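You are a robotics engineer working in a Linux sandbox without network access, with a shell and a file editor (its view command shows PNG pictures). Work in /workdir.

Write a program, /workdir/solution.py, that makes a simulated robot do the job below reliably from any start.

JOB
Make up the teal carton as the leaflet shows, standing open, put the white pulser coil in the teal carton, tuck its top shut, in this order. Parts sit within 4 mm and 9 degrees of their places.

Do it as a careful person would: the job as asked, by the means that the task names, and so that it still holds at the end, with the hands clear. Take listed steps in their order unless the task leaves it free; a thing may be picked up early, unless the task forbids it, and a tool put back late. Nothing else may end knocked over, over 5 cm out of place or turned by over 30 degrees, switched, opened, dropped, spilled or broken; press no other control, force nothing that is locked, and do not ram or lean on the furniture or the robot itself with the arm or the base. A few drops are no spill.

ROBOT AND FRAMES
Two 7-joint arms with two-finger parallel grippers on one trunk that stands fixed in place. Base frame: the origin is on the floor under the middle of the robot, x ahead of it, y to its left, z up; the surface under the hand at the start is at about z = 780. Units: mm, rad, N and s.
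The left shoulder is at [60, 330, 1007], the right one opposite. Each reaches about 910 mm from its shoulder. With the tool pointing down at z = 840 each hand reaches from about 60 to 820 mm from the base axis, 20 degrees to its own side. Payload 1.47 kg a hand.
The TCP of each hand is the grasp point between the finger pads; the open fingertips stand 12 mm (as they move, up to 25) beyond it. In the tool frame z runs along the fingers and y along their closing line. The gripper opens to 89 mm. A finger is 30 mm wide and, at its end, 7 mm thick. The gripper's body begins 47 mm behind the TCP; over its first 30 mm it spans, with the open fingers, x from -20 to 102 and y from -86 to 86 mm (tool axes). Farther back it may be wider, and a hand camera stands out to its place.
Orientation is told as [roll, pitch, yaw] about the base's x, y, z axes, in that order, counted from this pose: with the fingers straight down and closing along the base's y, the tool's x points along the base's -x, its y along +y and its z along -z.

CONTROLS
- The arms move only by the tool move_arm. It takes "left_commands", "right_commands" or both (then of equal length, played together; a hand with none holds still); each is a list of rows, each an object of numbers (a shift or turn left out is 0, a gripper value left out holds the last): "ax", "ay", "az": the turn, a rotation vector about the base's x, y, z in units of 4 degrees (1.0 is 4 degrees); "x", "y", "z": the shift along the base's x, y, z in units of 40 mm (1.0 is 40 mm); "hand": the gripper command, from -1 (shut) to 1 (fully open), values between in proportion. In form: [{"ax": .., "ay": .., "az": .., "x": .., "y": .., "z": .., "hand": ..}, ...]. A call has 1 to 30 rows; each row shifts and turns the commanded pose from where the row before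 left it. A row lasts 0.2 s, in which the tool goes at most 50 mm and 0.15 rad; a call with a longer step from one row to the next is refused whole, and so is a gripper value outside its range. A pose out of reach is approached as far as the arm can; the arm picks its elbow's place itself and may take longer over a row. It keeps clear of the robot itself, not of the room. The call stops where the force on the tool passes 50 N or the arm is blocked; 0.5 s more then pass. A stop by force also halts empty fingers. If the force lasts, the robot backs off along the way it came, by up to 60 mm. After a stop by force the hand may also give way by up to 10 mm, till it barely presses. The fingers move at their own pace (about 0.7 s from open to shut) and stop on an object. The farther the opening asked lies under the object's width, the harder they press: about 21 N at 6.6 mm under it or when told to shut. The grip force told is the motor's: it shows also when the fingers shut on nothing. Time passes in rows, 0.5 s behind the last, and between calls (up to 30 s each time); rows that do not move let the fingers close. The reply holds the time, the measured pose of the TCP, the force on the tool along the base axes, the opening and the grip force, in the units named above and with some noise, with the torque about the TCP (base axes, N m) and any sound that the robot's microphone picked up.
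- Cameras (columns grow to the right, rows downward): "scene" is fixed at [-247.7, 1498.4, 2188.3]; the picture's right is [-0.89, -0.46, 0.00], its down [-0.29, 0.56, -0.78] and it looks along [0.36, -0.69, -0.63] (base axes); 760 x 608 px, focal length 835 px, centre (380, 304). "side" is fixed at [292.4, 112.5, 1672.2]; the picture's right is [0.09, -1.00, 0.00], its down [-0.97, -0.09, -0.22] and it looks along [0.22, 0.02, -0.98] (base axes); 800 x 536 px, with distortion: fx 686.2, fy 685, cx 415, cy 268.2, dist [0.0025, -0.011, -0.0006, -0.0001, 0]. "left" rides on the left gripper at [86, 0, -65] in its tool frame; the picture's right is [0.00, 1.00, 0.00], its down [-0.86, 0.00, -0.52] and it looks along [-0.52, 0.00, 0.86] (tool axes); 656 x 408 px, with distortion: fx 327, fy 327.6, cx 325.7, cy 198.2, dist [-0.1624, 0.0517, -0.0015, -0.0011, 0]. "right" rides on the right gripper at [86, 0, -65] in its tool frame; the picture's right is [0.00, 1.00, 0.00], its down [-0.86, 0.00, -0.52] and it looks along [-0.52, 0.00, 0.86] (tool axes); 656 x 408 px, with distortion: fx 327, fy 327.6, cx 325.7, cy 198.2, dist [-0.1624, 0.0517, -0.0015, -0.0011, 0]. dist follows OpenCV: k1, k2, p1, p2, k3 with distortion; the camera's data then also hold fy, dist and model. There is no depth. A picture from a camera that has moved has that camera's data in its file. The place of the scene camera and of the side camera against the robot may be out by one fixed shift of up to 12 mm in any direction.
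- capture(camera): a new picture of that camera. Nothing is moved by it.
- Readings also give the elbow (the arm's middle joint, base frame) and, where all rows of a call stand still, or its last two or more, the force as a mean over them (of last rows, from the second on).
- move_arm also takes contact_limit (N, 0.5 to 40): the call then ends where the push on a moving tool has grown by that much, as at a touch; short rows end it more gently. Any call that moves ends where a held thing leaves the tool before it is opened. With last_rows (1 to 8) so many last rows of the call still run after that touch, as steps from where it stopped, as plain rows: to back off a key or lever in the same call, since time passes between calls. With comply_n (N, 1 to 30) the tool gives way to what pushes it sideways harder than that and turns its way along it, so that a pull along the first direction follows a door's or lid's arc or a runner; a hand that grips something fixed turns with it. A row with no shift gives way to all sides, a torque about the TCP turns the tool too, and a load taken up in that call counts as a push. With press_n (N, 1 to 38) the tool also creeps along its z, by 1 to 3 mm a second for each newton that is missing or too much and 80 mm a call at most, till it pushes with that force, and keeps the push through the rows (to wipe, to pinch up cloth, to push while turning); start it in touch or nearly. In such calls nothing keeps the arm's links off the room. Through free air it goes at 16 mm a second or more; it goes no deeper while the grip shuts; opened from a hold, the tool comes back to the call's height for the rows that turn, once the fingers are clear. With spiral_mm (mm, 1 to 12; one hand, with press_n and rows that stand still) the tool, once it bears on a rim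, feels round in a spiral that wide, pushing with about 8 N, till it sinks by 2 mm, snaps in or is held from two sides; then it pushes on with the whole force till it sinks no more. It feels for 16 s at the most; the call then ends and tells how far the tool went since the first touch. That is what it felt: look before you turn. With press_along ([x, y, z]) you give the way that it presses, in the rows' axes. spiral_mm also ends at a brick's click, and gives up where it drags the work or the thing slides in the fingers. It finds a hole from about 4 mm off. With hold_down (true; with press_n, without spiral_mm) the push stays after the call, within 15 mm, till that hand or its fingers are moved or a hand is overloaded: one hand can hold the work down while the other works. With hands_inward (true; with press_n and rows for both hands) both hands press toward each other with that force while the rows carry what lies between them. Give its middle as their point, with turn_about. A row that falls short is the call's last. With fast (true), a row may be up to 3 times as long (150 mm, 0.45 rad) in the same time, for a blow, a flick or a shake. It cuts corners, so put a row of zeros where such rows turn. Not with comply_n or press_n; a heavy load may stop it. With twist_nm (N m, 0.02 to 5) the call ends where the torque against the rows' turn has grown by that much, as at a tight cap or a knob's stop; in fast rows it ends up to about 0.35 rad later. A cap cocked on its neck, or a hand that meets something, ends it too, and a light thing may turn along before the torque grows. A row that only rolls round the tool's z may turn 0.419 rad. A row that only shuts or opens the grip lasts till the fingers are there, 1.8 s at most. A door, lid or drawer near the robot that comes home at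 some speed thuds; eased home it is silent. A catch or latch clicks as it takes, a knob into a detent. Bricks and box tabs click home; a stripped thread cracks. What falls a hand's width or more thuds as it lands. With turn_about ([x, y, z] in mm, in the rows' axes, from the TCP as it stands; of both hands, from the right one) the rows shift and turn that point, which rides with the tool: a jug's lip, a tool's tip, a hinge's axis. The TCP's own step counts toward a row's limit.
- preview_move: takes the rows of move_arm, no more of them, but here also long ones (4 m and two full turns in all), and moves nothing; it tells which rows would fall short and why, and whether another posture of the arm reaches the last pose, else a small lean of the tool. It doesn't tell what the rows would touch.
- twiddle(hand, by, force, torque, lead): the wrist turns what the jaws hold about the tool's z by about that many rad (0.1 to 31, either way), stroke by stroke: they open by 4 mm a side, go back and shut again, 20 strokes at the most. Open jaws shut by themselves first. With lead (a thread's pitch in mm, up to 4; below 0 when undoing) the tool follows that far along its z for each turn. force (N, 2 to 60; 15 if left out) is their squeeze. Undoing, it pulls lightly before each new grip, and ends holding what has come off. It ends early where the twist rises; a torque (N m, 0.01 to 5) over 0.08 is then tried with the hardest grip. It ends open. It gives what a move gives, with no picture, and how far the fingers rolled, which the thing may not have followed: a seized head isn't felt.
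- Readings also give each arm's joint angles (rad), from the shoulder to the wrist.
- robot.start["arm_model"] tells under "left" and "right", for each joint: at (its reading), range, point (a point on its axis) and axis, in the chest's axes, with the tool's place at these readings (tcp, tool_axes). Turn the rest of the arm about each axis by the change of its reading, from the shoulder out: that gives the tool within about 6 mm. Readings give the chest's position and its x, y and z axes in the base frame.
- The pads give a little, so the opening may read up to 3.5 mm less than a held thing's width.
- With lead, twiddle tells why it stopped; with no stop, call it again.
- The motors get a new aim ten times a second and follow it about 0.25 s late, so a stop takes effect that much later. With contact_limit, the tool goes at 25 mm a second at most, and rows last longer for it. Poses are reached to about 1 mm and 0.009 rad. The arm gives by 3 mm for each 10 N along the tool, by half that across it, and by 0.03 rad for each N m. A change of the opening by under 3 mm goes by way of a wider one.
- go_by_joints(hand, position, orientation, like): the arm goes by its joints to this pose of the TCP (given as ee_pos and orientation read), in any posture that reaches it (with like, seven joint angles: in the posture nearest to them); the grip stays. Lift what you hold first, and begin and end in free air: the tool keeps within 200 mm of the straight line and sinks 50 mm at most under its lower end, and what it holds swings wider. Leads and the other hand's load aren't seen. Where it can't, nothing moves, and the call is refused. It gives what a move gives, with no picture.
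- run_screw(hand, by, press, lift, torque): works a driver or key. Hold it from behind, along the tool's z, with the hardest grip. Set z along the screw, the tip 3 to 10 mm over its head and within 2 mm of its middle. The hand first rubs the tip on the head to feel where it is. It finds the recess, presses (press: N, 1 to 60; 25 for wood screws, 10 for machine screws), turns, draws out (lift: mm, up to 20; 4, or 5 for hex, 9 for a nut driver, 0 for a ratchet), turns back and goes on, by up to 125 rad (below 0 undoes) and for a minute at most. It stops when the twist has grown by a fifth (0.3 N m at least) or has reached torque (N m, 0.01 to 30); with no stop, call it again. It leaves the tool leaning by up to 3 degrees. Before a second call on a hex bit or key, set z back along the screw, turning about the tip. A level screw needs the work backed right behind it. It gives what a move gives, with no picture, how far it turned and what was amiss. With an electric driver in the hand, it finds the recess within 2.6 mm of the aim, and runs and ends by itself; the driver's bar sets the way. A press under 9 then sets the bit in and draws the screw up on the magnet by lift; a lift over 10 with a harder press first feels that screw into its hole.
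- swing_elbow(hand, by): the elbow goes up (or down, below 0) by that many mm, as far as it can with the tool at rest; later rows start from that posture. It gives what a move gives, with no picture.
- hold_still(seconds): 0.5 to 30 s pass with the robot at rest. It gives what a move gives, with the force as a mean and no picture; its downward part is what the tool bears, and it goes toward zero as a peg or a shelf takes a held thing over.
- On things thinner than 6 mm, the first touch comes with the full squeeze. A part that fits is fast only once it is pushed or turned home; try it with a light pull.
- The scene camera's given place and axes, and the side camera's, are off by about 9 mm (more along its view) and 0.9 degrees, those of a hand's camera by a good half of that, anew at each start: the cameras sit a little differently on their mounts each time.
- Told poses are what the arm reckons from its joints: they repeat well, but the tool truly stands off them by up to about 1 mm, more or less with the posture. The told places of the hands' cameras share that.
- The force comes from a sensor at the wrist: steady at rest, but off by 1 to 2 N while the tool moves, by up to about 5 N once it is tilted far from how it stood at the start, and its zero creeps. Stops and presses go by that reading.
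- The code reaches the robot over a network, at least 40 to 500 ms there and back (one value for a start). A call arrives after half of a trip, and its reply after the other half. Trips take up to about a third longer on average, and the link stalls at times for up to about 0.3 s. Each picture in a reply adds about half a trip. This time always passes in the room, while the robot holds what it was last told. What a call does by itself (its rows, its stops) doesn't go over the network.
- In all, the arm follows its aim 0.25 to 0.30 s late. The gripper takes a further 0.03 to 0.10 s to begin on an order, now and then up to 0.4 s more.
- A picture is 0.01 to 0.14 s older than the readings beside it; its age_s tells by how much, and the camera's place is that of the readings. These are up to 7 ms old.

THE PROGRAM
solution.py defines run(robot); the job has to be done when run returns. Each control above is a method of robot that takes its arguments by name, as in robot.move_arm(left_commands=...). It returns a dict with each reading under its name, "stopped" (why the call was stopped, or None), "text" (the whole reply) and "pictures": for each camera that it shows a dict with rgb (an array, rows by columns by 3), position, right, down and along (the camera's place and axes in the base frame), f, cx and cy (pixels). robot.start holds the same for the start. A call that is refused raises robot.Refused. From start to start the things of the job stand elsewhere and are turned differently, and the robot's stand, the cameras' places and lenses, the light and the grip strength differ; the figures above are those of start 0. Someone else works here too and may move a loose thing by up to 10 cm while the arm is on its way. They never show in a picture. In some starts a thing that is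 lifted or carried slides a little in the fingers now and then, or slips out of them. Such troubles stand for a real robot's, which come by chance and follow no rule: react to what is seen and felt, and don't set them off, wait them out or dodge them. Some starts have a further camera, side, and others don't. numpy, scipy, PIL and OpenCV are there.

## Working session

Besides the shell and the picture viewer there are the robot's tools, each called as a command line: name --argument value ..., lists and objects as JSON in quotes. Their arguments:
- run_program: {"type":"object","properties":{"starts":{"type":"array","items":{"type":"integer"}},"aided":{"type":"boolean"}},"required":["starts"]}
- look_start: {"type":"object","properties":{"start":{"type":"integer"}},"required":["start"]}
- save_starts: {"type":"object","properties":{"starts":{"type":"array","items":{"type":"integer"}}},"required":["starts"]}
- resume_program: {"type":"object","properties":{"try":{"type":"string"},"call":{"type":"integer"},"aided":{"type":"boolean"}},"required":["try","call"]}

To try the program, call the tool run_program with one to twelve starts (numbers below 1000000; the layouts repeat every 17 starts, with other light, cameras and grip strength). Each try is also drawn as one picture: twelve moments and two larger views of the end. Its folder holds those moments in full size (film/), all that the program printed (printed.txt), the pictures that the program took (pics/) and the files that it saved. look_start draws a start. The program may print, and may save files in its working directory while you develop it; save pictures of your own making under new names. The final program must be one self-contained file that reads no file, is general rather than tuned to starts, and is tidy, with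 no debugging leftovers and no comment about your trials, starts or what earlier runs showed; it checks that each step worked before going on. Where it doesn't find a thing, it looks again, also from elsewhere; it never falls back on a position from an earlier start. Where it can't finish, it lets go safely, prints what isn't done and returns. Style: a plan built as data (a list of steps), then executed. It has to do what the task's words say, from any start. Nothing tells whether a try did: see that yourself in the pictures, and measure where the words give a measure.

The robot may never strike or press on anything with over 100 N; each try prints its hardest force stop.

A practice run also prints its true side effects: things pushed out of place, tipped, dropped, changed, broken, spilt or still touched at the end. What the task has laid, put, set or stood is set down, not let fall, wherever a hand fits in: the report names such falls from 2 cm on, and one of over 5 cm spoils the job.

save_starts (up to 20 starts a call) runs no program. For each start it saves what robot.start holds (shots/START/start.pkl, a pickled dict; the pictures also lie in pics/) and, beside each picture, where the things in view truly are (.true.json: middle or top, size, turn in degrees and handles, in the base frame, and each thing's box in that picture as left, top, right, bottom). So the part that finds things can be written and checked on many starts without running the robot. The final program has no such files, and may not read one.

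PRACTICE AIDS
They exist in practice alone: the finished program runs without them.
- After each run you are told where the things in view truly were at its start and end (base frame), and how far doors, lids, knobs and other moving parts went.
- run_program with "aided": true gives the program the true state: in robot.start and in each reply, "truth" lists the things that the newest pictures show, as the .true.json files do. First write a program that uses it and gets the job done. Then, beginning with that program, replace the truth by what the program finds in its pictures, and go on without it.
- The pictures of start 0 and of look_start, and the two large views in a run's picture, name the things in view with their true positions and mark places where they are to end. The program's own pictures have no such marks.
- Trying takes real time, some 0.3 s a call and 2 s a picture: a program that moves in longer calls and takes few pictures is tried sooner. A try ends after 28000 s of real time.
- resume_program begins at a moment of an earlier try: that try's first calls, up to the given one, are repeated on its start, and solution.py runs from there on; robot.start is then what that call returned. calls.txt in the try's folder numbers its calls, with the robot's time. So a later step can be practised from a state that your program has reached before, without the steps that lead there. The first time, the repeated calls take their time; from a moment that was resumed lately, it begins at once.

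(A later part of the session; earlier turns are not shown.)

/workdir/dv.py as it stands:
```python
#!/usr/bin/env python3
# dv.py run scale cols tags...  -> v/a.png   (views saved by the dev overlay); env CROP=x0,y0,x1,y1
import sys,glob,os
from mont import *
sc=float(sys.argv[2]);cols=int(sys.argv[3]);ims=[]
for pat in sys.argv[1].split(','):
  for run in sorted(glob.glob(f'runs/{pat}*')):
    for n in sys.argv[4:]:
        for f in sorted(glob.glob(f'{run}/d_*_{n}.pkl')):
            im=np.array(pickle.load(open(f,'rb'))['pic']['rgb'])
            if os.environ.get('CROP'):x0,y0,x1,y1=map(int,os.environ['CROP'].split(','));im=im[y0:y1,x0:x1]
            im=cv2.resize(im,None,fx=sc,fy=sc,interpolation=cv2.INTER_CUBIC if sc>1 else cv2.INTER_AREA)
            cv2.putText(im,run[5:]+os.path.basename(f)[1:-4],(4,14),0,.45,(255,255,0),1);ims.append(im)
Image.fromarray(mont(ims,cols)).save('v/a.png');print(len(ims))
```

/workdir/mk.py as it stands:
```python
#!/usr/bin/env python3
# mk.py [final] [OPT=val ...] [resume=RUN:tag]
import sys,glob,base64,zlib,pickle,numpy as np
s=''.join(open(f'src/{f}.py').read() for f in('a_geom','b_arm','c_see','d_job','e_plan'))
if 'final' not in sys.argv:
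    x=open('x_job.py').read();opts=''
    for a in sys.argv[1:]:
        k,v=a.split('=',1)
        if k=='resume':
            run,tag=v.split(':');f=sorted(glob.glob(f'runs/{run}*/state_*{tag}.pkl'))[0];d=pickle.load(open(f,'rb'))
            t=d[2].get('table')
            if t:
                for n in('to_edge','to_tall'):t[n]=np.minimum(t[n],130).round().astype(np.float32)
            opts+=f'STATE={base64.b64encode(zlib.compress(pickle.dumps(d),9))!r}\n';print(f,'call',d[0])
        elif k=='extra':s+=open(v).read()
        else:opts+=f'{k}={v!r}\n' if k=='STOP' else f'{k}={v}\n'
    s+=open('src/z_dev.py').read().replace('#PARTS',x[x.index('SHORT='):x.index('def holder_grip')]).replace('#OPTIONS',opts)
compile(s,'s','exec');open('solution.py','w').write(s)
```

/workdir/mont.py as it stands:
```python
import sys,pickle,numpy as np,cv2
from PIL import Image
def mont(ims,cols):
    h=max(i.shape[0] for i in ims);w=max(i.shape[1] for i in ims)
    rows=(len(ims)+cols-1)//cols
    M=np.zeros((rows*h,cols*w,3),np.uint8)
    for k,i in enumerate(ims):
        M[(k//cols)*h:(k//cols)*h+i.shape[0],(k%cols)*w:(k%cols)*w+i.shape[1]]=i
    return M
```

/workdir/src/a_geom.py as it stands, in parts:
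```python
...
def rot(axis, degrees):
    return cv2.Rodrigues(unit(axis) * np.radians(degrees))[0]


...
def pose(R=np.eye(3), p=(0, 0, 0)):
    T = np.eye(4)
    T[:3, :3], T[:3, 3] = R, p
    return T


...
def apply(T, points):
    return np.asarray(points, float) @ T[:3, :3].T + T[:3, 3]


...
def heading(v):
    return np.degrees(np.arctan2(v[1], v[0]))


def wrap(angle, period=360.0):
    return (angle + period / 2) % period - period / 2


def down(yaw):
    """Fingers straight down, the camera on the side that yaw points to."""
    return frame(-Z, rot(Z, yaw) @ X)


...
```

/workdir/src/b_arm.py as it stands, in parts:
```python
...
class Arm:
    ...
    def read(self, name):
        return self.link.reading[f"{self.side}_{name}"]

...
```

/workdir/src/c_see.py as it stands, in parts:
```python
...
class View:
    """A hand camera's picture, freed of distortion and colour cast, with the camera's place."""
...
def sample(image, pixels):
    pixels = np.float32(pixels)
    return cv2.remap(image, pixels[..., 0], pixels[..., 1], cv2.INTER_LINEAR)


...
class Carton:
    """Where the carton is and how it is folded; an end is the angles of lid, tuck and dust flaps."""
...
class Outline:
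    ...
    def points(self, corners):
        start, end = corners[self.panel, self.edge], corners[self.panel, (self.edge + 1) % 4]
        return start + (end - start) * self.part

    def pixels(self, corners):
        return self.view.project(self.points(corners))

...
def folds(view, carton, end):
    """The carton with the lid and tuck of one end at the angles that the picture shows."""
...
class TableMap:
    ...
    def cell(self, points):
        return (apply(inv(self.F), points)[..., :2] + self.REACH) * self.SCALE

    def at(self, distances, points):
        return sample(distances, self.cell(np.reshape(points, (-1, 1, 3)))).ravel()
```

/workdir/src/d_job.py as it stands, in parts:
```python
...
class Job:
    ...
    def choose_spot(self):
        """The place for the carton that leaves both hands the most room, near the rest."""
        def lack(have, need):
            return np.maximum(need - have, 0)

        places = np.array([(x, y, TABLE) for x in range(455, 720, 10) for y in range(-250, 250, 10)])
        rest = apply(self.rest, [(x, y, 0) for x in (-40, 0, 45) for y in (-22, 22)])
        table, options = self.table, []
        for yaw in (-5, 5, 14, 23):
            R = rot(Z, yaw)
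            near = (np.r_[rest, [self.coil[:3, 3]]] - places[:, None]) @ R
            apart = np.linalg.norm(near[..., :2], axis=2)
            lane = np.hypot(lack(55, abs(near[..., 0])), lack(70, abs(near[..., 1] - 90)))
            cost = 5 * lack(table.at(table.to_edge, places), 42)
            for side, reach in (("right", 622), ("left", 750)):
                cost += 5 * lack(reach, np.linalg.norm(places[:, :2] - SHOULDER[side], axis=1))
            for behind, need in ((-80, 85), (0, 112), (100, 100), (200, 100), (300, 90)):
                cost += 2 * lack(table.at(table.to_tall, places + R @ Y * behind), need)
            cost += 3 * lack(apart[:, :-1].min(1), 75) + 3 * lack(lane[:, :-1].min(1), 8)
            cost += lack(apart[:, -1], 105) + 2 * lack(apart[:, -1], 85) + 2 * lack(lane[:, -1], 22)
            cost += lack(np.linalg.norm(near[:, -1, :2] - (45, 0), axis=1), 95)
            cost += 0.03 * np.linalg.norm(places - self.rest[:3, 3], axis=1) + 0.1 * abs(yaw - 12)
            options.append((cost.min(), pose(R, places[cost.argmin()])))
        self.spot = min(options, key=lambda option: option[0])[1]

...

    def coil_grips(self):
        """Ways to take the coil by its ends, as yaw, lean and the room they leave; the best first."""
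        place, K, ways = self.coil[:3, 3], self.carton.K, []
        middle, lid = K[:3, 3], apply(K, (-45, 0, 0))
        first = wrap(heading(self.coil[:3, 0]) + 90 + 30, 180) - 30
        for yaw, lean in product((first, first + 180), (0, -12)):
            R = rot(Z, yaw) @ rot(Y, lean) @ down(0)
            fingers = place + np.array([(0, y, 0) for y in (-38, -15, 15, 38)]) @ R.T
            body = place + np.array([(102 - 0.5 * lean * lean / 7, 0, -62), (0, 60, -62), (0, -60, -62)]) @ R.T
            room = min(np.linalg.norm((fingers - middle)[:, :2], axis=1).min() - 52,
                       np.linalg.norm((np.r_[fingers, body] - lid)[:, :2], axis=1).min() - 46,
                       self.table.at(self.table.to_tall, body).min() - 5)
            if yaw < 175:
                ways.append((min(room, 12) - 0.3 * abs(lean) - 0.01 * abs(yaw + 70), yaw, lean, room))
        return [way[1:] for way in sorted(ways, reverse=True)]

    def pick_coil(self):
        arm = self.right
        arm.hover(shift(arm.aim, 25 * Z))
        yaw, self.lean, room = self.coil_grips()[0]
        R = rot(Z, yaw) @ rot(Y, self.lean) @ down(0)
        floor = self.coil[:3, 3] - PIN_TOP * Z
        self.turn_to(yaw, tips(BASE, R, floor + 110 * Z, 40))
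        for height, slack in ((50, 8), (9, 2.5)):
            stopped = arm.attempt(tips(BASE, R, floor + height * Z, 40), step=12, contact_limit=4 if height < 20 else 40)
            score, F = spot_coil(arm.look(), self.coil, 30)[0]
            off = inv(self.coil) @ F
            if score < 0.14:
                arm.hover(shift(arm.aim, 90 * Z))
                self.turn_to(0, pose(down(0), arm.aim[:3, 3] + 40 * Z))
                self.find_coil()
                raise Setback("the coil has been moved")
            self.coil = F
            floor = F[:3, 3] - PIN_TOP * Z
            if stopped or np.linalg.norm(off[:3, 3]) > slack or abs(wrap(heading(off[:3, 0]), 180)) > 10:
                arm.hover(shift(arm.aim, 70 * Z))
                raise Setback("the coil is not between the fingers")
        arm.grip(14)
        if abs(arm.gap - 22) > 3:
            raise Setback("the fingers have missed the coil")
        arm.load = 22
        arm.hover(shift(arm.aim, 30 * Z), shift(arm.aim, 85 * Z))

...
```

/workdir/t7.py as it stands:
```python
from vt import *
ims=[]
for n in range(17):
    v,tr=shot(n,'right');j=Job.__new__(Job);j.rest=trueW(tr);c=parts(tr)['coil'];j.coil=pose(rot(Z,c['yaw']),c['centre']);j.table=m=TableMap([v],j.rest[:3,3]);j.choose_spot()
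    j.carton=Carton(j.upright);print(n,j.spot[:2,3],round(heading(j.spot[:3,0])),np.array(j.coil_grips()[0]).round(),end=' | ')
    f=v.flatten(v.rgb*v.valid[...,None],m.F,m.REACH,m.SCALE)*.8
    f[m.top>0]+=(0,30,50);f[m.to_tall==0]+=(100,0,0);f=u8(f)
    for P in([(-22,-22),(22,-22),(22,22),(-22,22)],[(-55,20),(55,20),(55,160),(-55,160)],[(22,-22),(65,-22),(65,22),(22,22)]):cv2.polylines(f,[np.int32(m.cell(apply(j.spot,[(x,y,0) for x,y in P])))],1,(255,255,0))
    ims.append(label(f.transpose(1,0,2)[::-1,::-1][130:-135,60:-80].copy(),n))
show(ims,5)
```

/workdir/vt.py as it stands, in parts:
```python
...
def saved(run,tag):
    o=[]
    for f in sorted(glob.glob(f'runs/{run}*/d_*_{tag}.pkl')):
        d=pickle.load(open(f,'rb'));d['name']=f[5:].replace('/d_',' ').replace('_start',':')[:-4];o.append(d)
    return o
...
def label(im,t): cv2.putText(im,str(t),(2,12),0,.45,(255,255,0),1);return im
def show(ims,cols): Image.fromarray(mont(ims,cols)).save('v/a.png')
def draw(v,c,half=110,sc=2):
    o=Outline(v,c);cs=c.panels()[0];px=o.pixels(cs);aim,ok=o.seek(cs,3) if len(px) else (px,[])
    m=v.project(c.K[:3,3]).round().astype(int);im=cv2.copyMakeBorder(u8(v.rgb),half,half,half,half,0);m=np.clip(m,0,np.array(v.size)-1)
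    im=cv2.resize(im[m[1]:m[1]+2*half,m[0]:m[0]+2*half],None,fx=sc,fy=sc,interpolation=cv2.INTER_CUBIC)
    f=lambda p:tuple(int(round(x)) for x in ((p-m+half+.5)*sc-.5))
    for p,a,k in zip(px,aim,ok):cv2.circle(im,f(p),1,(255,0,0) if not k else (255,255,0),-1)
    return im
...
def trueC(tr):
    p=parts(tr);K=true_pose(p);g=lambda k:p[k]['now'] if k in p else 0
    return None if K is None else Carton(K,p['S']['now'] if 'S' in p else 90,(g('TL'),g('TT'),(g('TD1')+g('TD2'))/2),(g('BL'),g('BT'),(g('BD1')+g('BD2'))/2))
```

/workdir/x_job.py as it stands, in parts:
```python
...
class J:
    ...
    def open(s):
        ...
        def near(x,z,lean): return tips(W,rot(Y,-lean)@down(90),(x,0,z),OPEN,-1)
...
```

View /workdir/v/a.png

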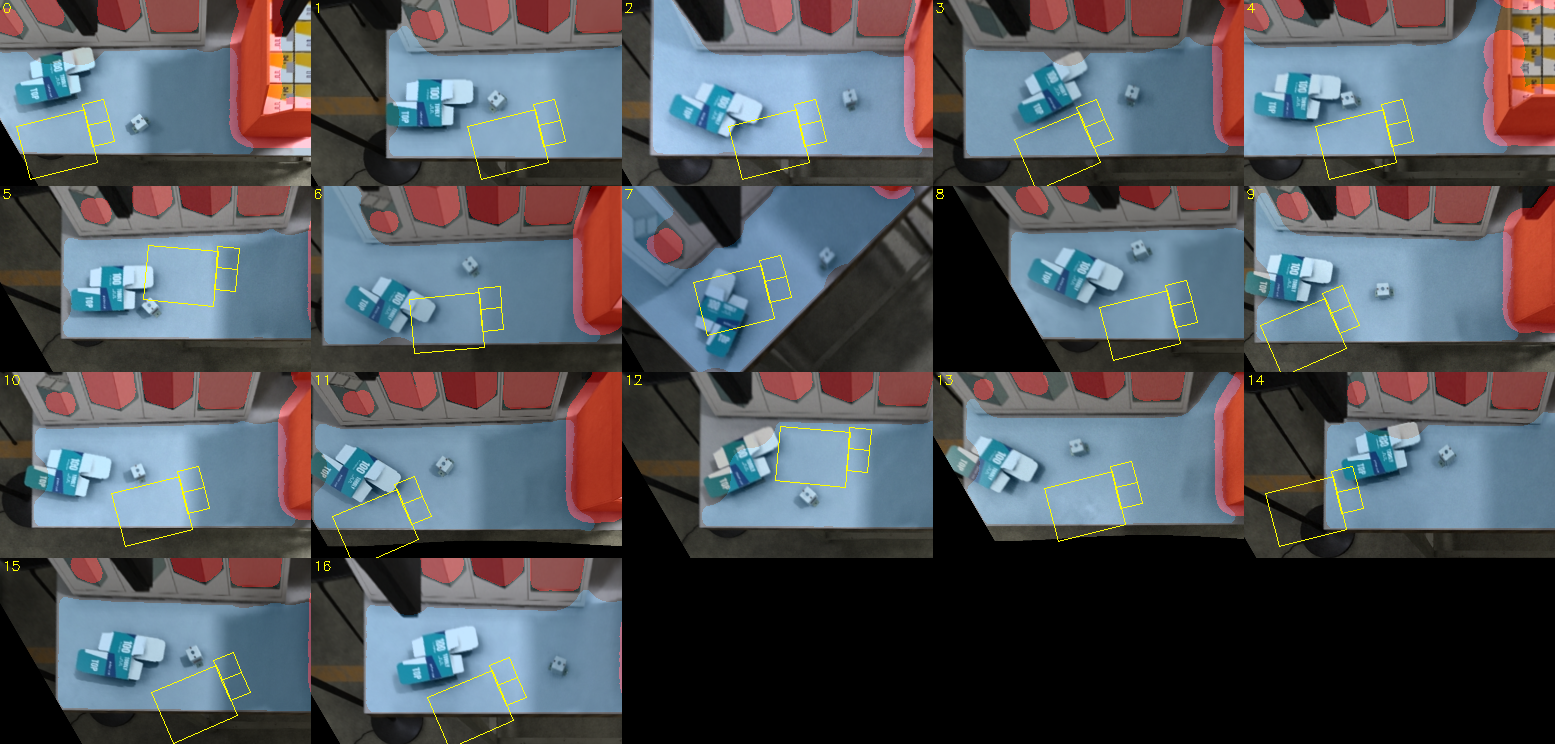

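```bash
cd /workdir && python3 - <<'E'
s=open('src/d_job.py').read()
a=s.index("    def coil_grips(self):");b=s.index("    def pick_coil(self):")
s=s[:a]+'''    def coil_grips(self, middles, toward_lid):
        """Ways to take the coil by its ends, as yaw and lean, and the room that each leaves
        beside a carton standing at each of these places."""
        def distance(points, others):
            return np.linalg.norm((points[:, None] - others)[..., :2], axis=2).min(0)

        first = wrap(heading(self.coil[:3, 0]) + 90 + 30, 180) - 30
        ways, rooms = [(yaw, lean) for lean in (0, -12) for yaw in (first, first + 180) if yaw < 175], []
        for yaw, lean in ways:
            T = pose(rot(Z, yaw) @ rot(Y, lean) @ down(0), self.coil[:3, 3])
            fingers = apply(T, [(0, y, 0) for y in (-38, -15, 15, 38)])
            body = apply(T, [(102, 0, -62), (60, 0, -62), (0, 60, -62), (0, -60, -62)])
            room = np.minimum(distance(fingers, middles) - 50,
                              distance(np.r_[fingers, body], middles + 45 * toward_lid) - 44)
            clear = self.table.at(self.table.to_tall, body).min() - 8
            rooms.append(np.minimum(room, min(2 * clear, 20)) + 0.4 * lean - 0.01 * abs(yaw + 70))
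        return ways, np.array(rooms)

'''+s[b:]
s=s.replace('''        yaw, self.lean, room = self.coil_grips()[0]
''','''        ways, rooms = self.coil_grips(self.carton.K[None, :3, 3], -self.carton.K[:3, 0])
        yaw, self.lean = ways[rooms.argmax()]
''')
s=s.replace("((-80, 85), (0, 112), (100, 100), (200, 100), (300, 90))","((-80, 85), (0, 112), (100, 80), (200, 45), (300, 15))")
s=s.replace('''            cost += lack(apart[:, -1], 105) + 2 * lack(apart[:, -1], 85) + 2 * lack(lane[:, -1], 22)
            cost += lack(np.linalg.norm(near[:, -1, :2] - (45, 0), axis=1), 95)
''','''            cost += 2 * lack(apart[:, -1], 95) + 2 * lack(lane[:, -1], 22)
            cost += 1.5 * lack(self.coil_grips(places, R @ X)[1].max(0), 18)
''').replace("for yaw in (-5, 5, 14, 23):","for yaw in (-8, -2, 5, 14, 23):")
open('src/d_job.py','w').write(s)
s=open('t7.py').read()
s=s.replace("np.array(j.coil_grips()[0]).round()","j.coil_grips(j.spot[None,:3,3],j.spot[:3,0])[1].max().round()")
open('t7.py','w').write(s)
E
python3 t7.py; ./mk.py VERBOSE=1 PEEK=1
```

```text
0 [475. 140.] 14 12.0 | 1 [ 475. -130.] 14 19.0 | 2 [475. -50.] 14 15.0 | 3 [475.   0.] 23 20.0 | 4 [475.  10.] 23 3.0 | 5 [565. -90.] -2 20.0 | 6 [475.  80.] 14 20.0 | 7 [555.  40.] 14 19.0 | 8 [ 485. -110.] 23 19.0 | 9 [475. 130.] 23 -12.0 | 10 [475. -40.] 14 18.0 | 11 [475. -10.] 14 19.0 | 12 [ 565. -140.] -2 18.0 | 13 [485. -20.] 14 19.0 | 14 [485. 120.] 14 19.0 | 15 [ 485. -140.] 23 4.0 | 16 [475. -70.] 23 15.0 | 
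```

```bash
cd /workdir && sed -i 's/((-80, 85), (0, 112)/((-80, 64), (0, 112)/; s/("right", 622)/("right", 632)/; s/table.at(table.to_edge, places), 42)/table.at(table.to_edge, places), 40)/; s/for x in range(455, 720, 10) for y in range(-250, 250, 10)/for x in range(455, 720, 6) for y in range(-250, 250, 6)/' src/d_job.py && python3 t7.py; ./mk.py VERBOSE=1 PEEK=1
```

```text
0 [473. 146.] 14 18.0 | 1 [ 467. -124.] 14 19.0 | 2 [473. -52.] 14 15.0 | 3 [473.  -4.] 23 17.0 | 4 [473.  -4.] 14 19.0 | 5 [569. -94.] -2 20.0 | 6 [473.  80.] 14 20.0 | 7 [557.  56.] 14 19.0 | 8 [479. -94.] 23 19.0 | 9 [473. 146.] 23 4.0 | 10 [479. -40.] 14 18.0 | 11 [473.  -4.] 14 18.0 | 12 [ 569. -136.] -2 18.0 | 13 [479.   2.] 14 18.0 | 14 [491. 128.] 14 19.0 | 15 [ 491. -148.] 23 14.0 | 16 [473. -70.] 23 16.0 | 
```

run_program --starts '[1]' --aided true

```text
start 1: the program crashed; ended at 112 s after 74 calls; force stops 0; side effects: teal carton is still touched; teal carton  back is still touched; picture: runs/044_start1/film.png
truly, at the start (base frame, mm): white pulser coil middle [534.0, -44.0, 790.0], turned 138.0 degrees; teal carton top [547.0, 56.0, 819.0], turned -180.0 degrees; top tuck middle [503.0, 149.0, 802.0], turned to 0.0 degrees (shut 90.0, open 0.0); top lid middle [503.0, 121.0, 802.0], turned to 0.0 degrees (shut 90.0, open 0.0); carton panel middle [503.0, 76.0, 802.0], turned to 6.0 degrees (shut 0.0, open 90.0); side panel middle [503.0, 76.0, 799.0], turned to 6.0 degrees (shut 0.0, open 90.0); bottom label-side dust flap middle [502.0, 44.0, 799.0], turned to -0.0 degrees (shut 90.0, open 0.0); top far-side dust flap middle [546.0, 109.0, 800.0], turned to 0.0 degrees (shut 90.0, open 0.0); carton panel middle [547.0, 77.0, 800.0], turned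 to 6.0 degrees (shut 0.0, open 90.0); blank rest middle [528.0, 77.0, 789.0], turned -90.0 degrees; back box flap middle [565.0, -344.0, 915.0], turned to -18.0 degrees (shut 90.0, open -18.0); bottom far-side dust flap middle [549.0, 44.0, 799.0], turned to 0.0 degrees (shut 90.0, open 0.0); bottom lid middle [547.0, 32.0, 796.0], turned to -0.0 degrees (shut 90.0, open 0.0); bottom tuck middle [548.0, 5.0, 796.0], turned to -0.0 degrees (shut 90.0, open 0.0); left box flap middle [456.0, -430.0, 912.0], turned to -18.0 degrees (shut 90.0, open -18.0); sealed carton middle [495.0, -383.0, 850.0], turned 0.0 degrees
truly, at the end (base frame, mm): teal carton middle [494.0, -117.0, 951.0], turned -76.0 degrees; white pulser coil middle [534.0, -44.0, 790.0], turned 138.0 degrees; teal carton top [472.0, -123.0, 971.0], turned -76.0 degrees; carton panel middle [467.0, -101.0, 951.0], turned to 90.0 degrees (shut 0.0, open 90.0); top far-side dust flap middle [465.0, -100.0, 919.0], turned to 0.0 degrees (shut 90.0, open 0.0); carton panel middle [450.0, -128.0, 951.0], turned to 90.0 degrees (shut 0.0, open 90.0); bottom far-side dust flap middle [468.0, -103.0, 984.0], turned to 6.4 degrees (shut 90.0, open 0.0); side panel middle [477.0, -144.0, 950.0], turned to 90.0 degrees (shut 0.0, open 90.0); top label-side dust flap middle [478.0, -143.0, 918.0], turned to -0.0 degrees (shut 90.0, open 0.0); top lid middle [450.0, -126.0, 906.0], turned to 1.1 degrees (shut 90.0, open 0.0); bottom label-side dust flap middle [475.0, -141.0, 981.0], turned to 28.5 degrees (shut 90.0, open 0.0); bottom lid middle [504.0, -116.0, 992.0], turned to -27.7 degrees (shut 90.0, open 0.0); bottom tuck middle [510.0, -116.0, 1017.0], turned to 64.7 degrees (shut 90.0, open 0.0); top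 tuck middle [450.0, -125.0, 879.0], turned to 0.0 degrees (shut 90.0, open 0.0); blank rest middle [528.0, 77.0, 789.0], turned -90.0 degrees; back box flap middle [565.0, -344.0, 915.0], turned to -18.0 degrees (shut 90.0, open -18.0)
truly, parts that move: top tuck turns from 90 (shut) to 0 (open) degrees: 0 at the start, 0 to 0 on the way, 0 at the end; top lid turns from 90 (shut) to 0 (open) degrees: 0 at the start, 0 to 1.1 on the way, 1.1 at the end; carton panel turns from 0 (shut) to 90 (open) degrees: 6 at the start, 6 to 6 on the way, 6 at the end; side panel turns from 0 (shut) to 90 (open) degrees: 6 at the start, 6 to 132.5 on the way, 90 at the end; bottom label-side dust flap turns from 90 (shut) to 0 (open) degrees: -0 at the start, -0 to 28.5 on the way, 28.5 at the end; top far-side dust flap turns from 90 (shut) to 0 (open) degrees: 0 at the start, 0 to 0 on the way, 0 at the end; carton panel turns from 0 (shut) to 90 (open) degrees: 6 at the start, 6 to 6 on the way, 6 at the end; back box flap turns from 90 (shut) to -18 (open) degrees: -18 at the start, -18 to -18 on the way, -18 at the end
0 find_blank: q0.77 [-0.5,6.1,-1.5,-1.0,0.2,0.3] S6/6
2 survey: q0.91 [-0.5,-0.8,1.8,-0.1,-0.1,0.2] S6/6 spot [ 473. -124.] 14 mount [ 1.2  1.5 17.1] coil err [ 1.7 -1.7]
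22 sight_blank: q0.91 [-0.5,0.3,1.2,-0.0,-0.1,0.1] S6/6
32 open_blank: q0.93 [-0.9,0.2,1.3,0.1,0.2,-0.0] S6/6 q0.88 [-0.3,0.2,0.8,0.2,0.2,-0.0] S6/6 <stopped in row 2 (left hand): the held>
45 lift_tube: q0.91 [1.8,0.0,0.5,0.3,-0.1,-0.2] S90/90
53 square: q1.00 [-0.2,0.9,-0.5,0.5,-0.6,-0.1] S79/78 q0.89 [0.5,-0.3,-0.8,-0.7,-0.3,0.2] S90/90
Traceback (most recent call last):
  File "solution.py", line 1231, in run
    try:execute(job,index)
        ~~~~~~~^^^^^^^^^^^
  File "solution.py", line 1124, in execute
    step.action(job, *step.arguments)
    ~~~~~~~~~~~^^^^^^^^^^^^^^^^^^^^^^
  File "solution.py", line 1195, in action
    r=step.action(job,*a);n=step.action.__name__
  File "solution.py", line 906, in crease
    self.carton = folds(arm.look(), self.carton, end)
                  ~~~~~^^^^^^^^^^^^^^^^^^^^^^^^^^^^^^
  File "solution.py", line 479, in folds
    best = max((replace(carton, **{end: (lid, tuck, dust)})
ValueError: The truth value of an array with more than one element is ambiguous. Use a.any() or a.all()
```

```bash
cd /workdir && python3 - <<'E'
s=open('src/c_see.py').read()
s=s.replace('''    pixels = np.float32(pixels)
    return cv2.remap(image, pixels[..., 0], pixels[..., 1], cv2.INTER_LINEAR)''','''    grid = np.float32(pixels).reshape(len(pixels), -1, 2)
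    return cv2.remap(image, grid, None, cv2.INTER_LINEAR).reshape(pixels.shape[:-1] + image.shape[2:])''')
s=s.replace("return sample(distances, self.cell(np.reshape(points, (-1, 1, 3)))).ravel()","return sample(distances, self.cell(np.reshape(points, (-1, 3))))")
open('src/c_see.py','w').write(s)
E
cat >> vt.py <<'E'
def V(d): return View(d['pic'],d['mount'].copy())
def C(d): return Carton(**d['carton'])
E
cat > t7.py <<'E'
from vt import *
ims=[]
for d in saved(sys.argv[1],'crease?'):
    v=V(d);end='top' if d['name'][-1]=='t' else 'bottom';t=time.time();c=folds(v,C(d),end);T=trueC(d['truth'])
    print(d['name'],np.array(getattr(c,end)[:2]),getattr(T,end)[:2],round(time.time()-t,1));ims.append(label(draw(v,c,150,1),d['name']))
show(ims,5)
E
python3 t7.py 044; ./mk.py VERBOSE=1 PEEK=1 resume=044:creaseb
```

```text
044:1 0074_creaseb [-27.4  61.2] (-27.7, 64.7) 0.7
runs/044_start1/state_0066_creaseb.pkl call 66
```

resume_program --try "044_start1" --call 66 --aided true

```text
start 1: the program ran to its end; ended at 174 s after 55 calls; force stops 0; side effects: teal carton is still touched; teal carton  back is still touched; picture: runs/045_start1/film.png
truly, at the start (base frame, mm): white pulser coil middle [534.0, -44.0, 790.0], turned 138.0 degrees; teal carton top [547.0, 56.0, 819.0], turned -180.0 degrees; top tuck middle [503.0, 149.0, 802.0], turned to 0.0 degrees (shut 90.0, open 0.0); top lid middle [503.0, 121.0, 802.0], turned to 0.0 degrees (shut 90.0, open 0.0); carton panel middle [503.0, 76.0, 802.0], turned to 6.0 degrees (shut 0.0, open 90.0); side panel middle [503.0, 76.0, 799.0], turned to 6.0 degrees (shut 0.0, open 90.0); bottom label-side dust flap middle [502.0, 44.0, 799.0], turned to -0.0 degrees (shut 90.0, open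 0.0); top far-side dust flap middle [546.0, 109.0, 800.0], turned to 0.0 degrees (shut 90.0, open 0.0); carton panel middle [547.0, 77.0, 800.0], turned to 6.0 degrees (shut 0.0, open 90.0); blank rest middle [528.0, 77.0, 789.0], turned -90.0 degrees; back box flap middle [565.0, -344.0, 915.0], turned to -18.0 degrees (shut 90.0, open -18.0); bottom far-side dust flap middle [549.0, 44.0, 799.0], turned to 0.0 degrees (shut 90.0, open 0.0); bottom lid middle [547.0, 32.0, 796.0], turned to -0.0 degrees (shut 90.0, open 0.0); bottom tuck middle [548.0, 5.0, 796.0], turned to -0.0 degrees (shut 90.0, open 0.0); left box flap middle [456.0, -430.0, 912.0], turned to -18.0 degrees (shut 90.0, open -18.0); sealed carton middle [495.0, -383.0, 850.0], turned 0.0 degrees
truly, at the end (base frame, mm): teal carton middle [494.0, -118.0, 950.0], turned -76.0 degrees; white pulser coil middle [534.0, -44.0, 790.0], turned 138.0 degrees; teal carton top [472.0, -124.0, 971.0], turned -76.0 degrees; carton panel middle [467.0, -101.0, 951.0], turned to 90.1 degrees (shut 0.0, open 90.0); top far-side dust flap middle [465.0, -101.0, 919.0], turned to 0.0 degrees (shut 90.0, open 0.0); carton panel middle [450.0, -128.0, 951.0], turned to 90.0 degrees (shut 0.0, open 90.0); bottom far-side dust flap middle [471.0, -113.0, 974.0], turned to 80.9 degrees (shut 90.0, open 0.0); bottom label-side dust flap middle [474.0, -135.0, 970.0], turned to 100.0 degrees (shut 90.0, open 0.0); side panel middle [477.0, -145.0, 950.0], turned to 90.1 degrees (shut 0.0, open 90.0); bottom lid middle [479.0, -123.0, 989.0], turned to 44.6 degrees (shut 90.0, open 0.0); top label-side dust flap middle [478.0, -144.0, 917.0], turned to -0.0 degrees (shut 90.0, open 0.0); top lid middle [450.0, -127.0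, 906.0], turned to 1.1 degrees (shut 90.0, open 0.0); bottom tuck middle [462.0, -127.0, 998.0], turned to 112.3 degrees (shut 90.0, open 0.0); top tuck middle [450.0, -126.0, 878.0], turned to 0.0 degrees (shut 90.0, open 0.0); blank rest middle [528.0, 77.0, 789.0], turned -90.0 degrees; back box flap middle [565.0, -344.0, 915.0], turned to -18.0 degrees (shut 90.0, open -18.0)
truly, parts that move: top tuck turns from 90 (shut) to 0 (open) degrees: 0 at the start, 0 to 0 on the way, 0 at the end; top lid turns from 90 (shut) to 0 (open) degrees: 0 at the start, 0 to 1.1 on the way, 1.1 at the end; carton panel turns from 0 (shut) to 90 (open) degrees: 6 at the start, 6 to 6 on the way, 6 at the end; side panel turns from 0 (shut) to 90 (open) degrees: 6 at the start, 6 to 132.5 on the way, 90.1 at the end; bottom label-side dust flap turns from 90 (shut) to 0 (open) degrees: -0 at the start, -0 to 100 on the way, 100 at the end; top far-side dust flap turns from 90 (shut) to 0 (open) degrees: 0 at the start, 0 to 0 on the way, 0 at the end; carton panel turns from 0 (shut) to 90 (open) degrees: 6 at the start, 6 to 6 on the way, 6 at the end; back box flap turns from 90 (shut) to -18 (open) degrees: -18 at the start, -18 to -18 on the way, -18 at the end
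66 creaseb: saw -26/57 true -26/60
74 feelb: [-1.1  1. ]
100 tuckb: 21.2:58/102 20.6:61/109 q0.72 [0.6,0.4,-1.4,-0.6,0.0,0.3] S90/90
tuck the bottom shut: the tuck has not gone in
Not done: tuck the bottom shut, turn the carton over, check the hold, crease the top tuck, lay the top lid back, stand the carton, pick up the coil, put the coil in, steady the carton, feel the top rim, fold the top dust flaps, tuck the top shut, let go
calls 121 t 174
```

```bash
cd /workdir && for r in 039_start2 039_start9 040_start9 041_start1 041_start9 042_start1 042_start9 043_start1 043_start9; do echo "== $r"; grep -E "^(bottom|top)(prefold|dust|over|V|shut)|^ 2[01]\.|^feel|^lidrest" runs/$r/printed.txt | sed 's/ g .*//; s/bottom/b/; s/top/t/' | tr '\n' ';' | cut -c1-700; echo; done
```

```text
== 039_start2
bprefold BL=-32 BT=76;feel [17.8 -0.2  0.6] [0.1 0.4 1. ] 24.0 True;feel [17.7  0.1 -3.5] [ 1.6 -0.1 -0.1] 24.0 True;feel [18.4 -0.1 -3. ] [ 2.2  0.3 -0.7] 24.0 True;bdust BD1=50 BD2=91 BL=-30 BT=76 S=90;bover BL=44 BT=76;bV BL=65 BT=76 S=90;bshut BL=48 BT=78 S=90 BD2=100;

== 039_start9
bprefold BL=-26 BT=58;feel [18.6 -1.2 -0.4] [0.5 0.2 1.1] 24.1 True;feel [17.3  1.2 -3.4] [2.3 0.2 0.3] 24.1 True;feel [18.1 -0.7 -3.3] [2.4 0.4 0. ] 24.1 True;bdust BD1=53 BD2=95 BL=-28 BT=58 S=90;bover BL=46 BT=58;bV BL=65 BT=65 S=90;bshut BL=48 BT=79 S=90 BD2=100;

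== 040_start9

== 041_start1
bprefold BL=-29 BT=70;feel 3 [20.6 -0.3  2.2] 2.4;feel 5 [23.  -0.1 -2.2] 2.98;bdust BD1=49 BD2=89 BL=-29 BT=70 S=90;bover BL=31 BT=70;bV BL=46 BT=70 S=90;

== 041_start9
bprefold BL=-28 BT=60;feel 4 [20.2 -0.2  1. ] 2.3;feel 6 [20.1 -0.2 -0.7] 1.29;bdust BD1=51 BD2=93 BL=-28 BT=60 S=90;bover BL=23 BT=60;bV BL=42 BT=60 S=90;

== 042_start1
bprefold BL=-29 BT=71;feel 2 [20.4 -0.1  1.9] 1.8;feel 4 [23.   0.1 -2.9] 2.02;bdust BD1=48 BD2=88 BL=-29 BT=71 S=90;bover BL=30 BT=71;bV BL=46 BT=71 S=90; 21.6(2)[23.6  4.4]:62/60/5.3 21.2(0)[20.1  1.4]:76/104/0.4 23.6 True [ 0.9 -1.   2.1];bshut BL=90 BT=104 S=90 BD2=97;tprefold TL=-30 TT=76;lidrest TL=-62 TT=76;

== 042_start9
bprefold BL=-29 BT=64;feel 4 [20.1 -0.3  1. ] 2.3;feel 4 [23.9 -0.1 -3.7] 2.75;bdust BD1=48 BD2=87 BL=-28 BT=64 S=90;bover BL=36 BT=64;bV BL=46 BT=64 S=90; 21.6(0)[23.5  4.9]:60/51/4.9 21.2(0)[22.5  5.9]:57/57/5.8 20.7(0)[22.7  6.3]:57/57/5.9 20.3(4)[20.5  6.7]:54/71/7.0 19.8(0)[20.6  2.3]:76/103/0.1 24.1 True [0.4 0.2 1.4];bshut BL=90 BT=103 S=90 BD2=100;tprefold TL=-29 TT=67;lidrest TL=-62 TT=67;feel 1 [19.3 -0.4  2.5] 1.7;feel 1 [25.2  0.3 -3. ] 2.19;

== 043_start1
bprefold BL=-29 BT=71;feel 3 [20.3 -0.2  1.9] 2.6;feel 4 [22.7 -0.4 -3.3] 2.31;bdust BD1=48 BD2=88 BL=-29 BT=71 S=90;bover BL=38 BT=71;bV BL=60 BT=87 S=90; 21.4(4)[20.6  1. ]:74/99/0.1 23.9 True [0.2 0.  0.5];bshut BL=90 BT=99 S=90 BD2=100;tprefold TL=-28 TT=64;lidrest TL=-64 TT=64;feel 2 [20.  -0.1  1.9] 1.5;feel 1 [25.3  0.5 -2.8] 1.57;tdust TD1=53 TD2=88 TL=-62;tover TL=42 TT=97;tV TL=66 TT=97 S=89; 21.4(3)[21.6  1.3]:76/98/0.1 23.6 True [ 0.1 -0.9  1.2];tshut TL=90 TT=98 S=89 TD2=100;

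== 043_start9
bprefold BL=-35 BT=75;feel 3 [20.  -0.1  1.1] 2.0;feel 3 [24.  -0.5 -3.1] 2.55;bdust BD1=52 BD2=96 BL=-34 BT=75 S=90;bover BL=30 BT=75;bV BL=60 BT=86 S=90; 21.4(1)[20.8  1.8]:73/97/0.3 24.4 False [2.9 1.6 5.7];bshut BL=43 BT=99 S=90 BD2=100;
```

```bash
cd /workdir && CROP=200,90,460,330 ./dv.py 045_start1 1.5 4 tuckb && cp v/a.png v/b.png && CROP=200,90,460,330 ./dv.py 043_start1 1.5 4 bottomover bottomV topover topV && python3 -c "
from mont import *
a,b=[np.array(Image.open(f'v/{x}.png')) for x in 'ab'];Image.fromarray(mont([b,a],1)).save('v/a.png')"
```

```text
3
4
```

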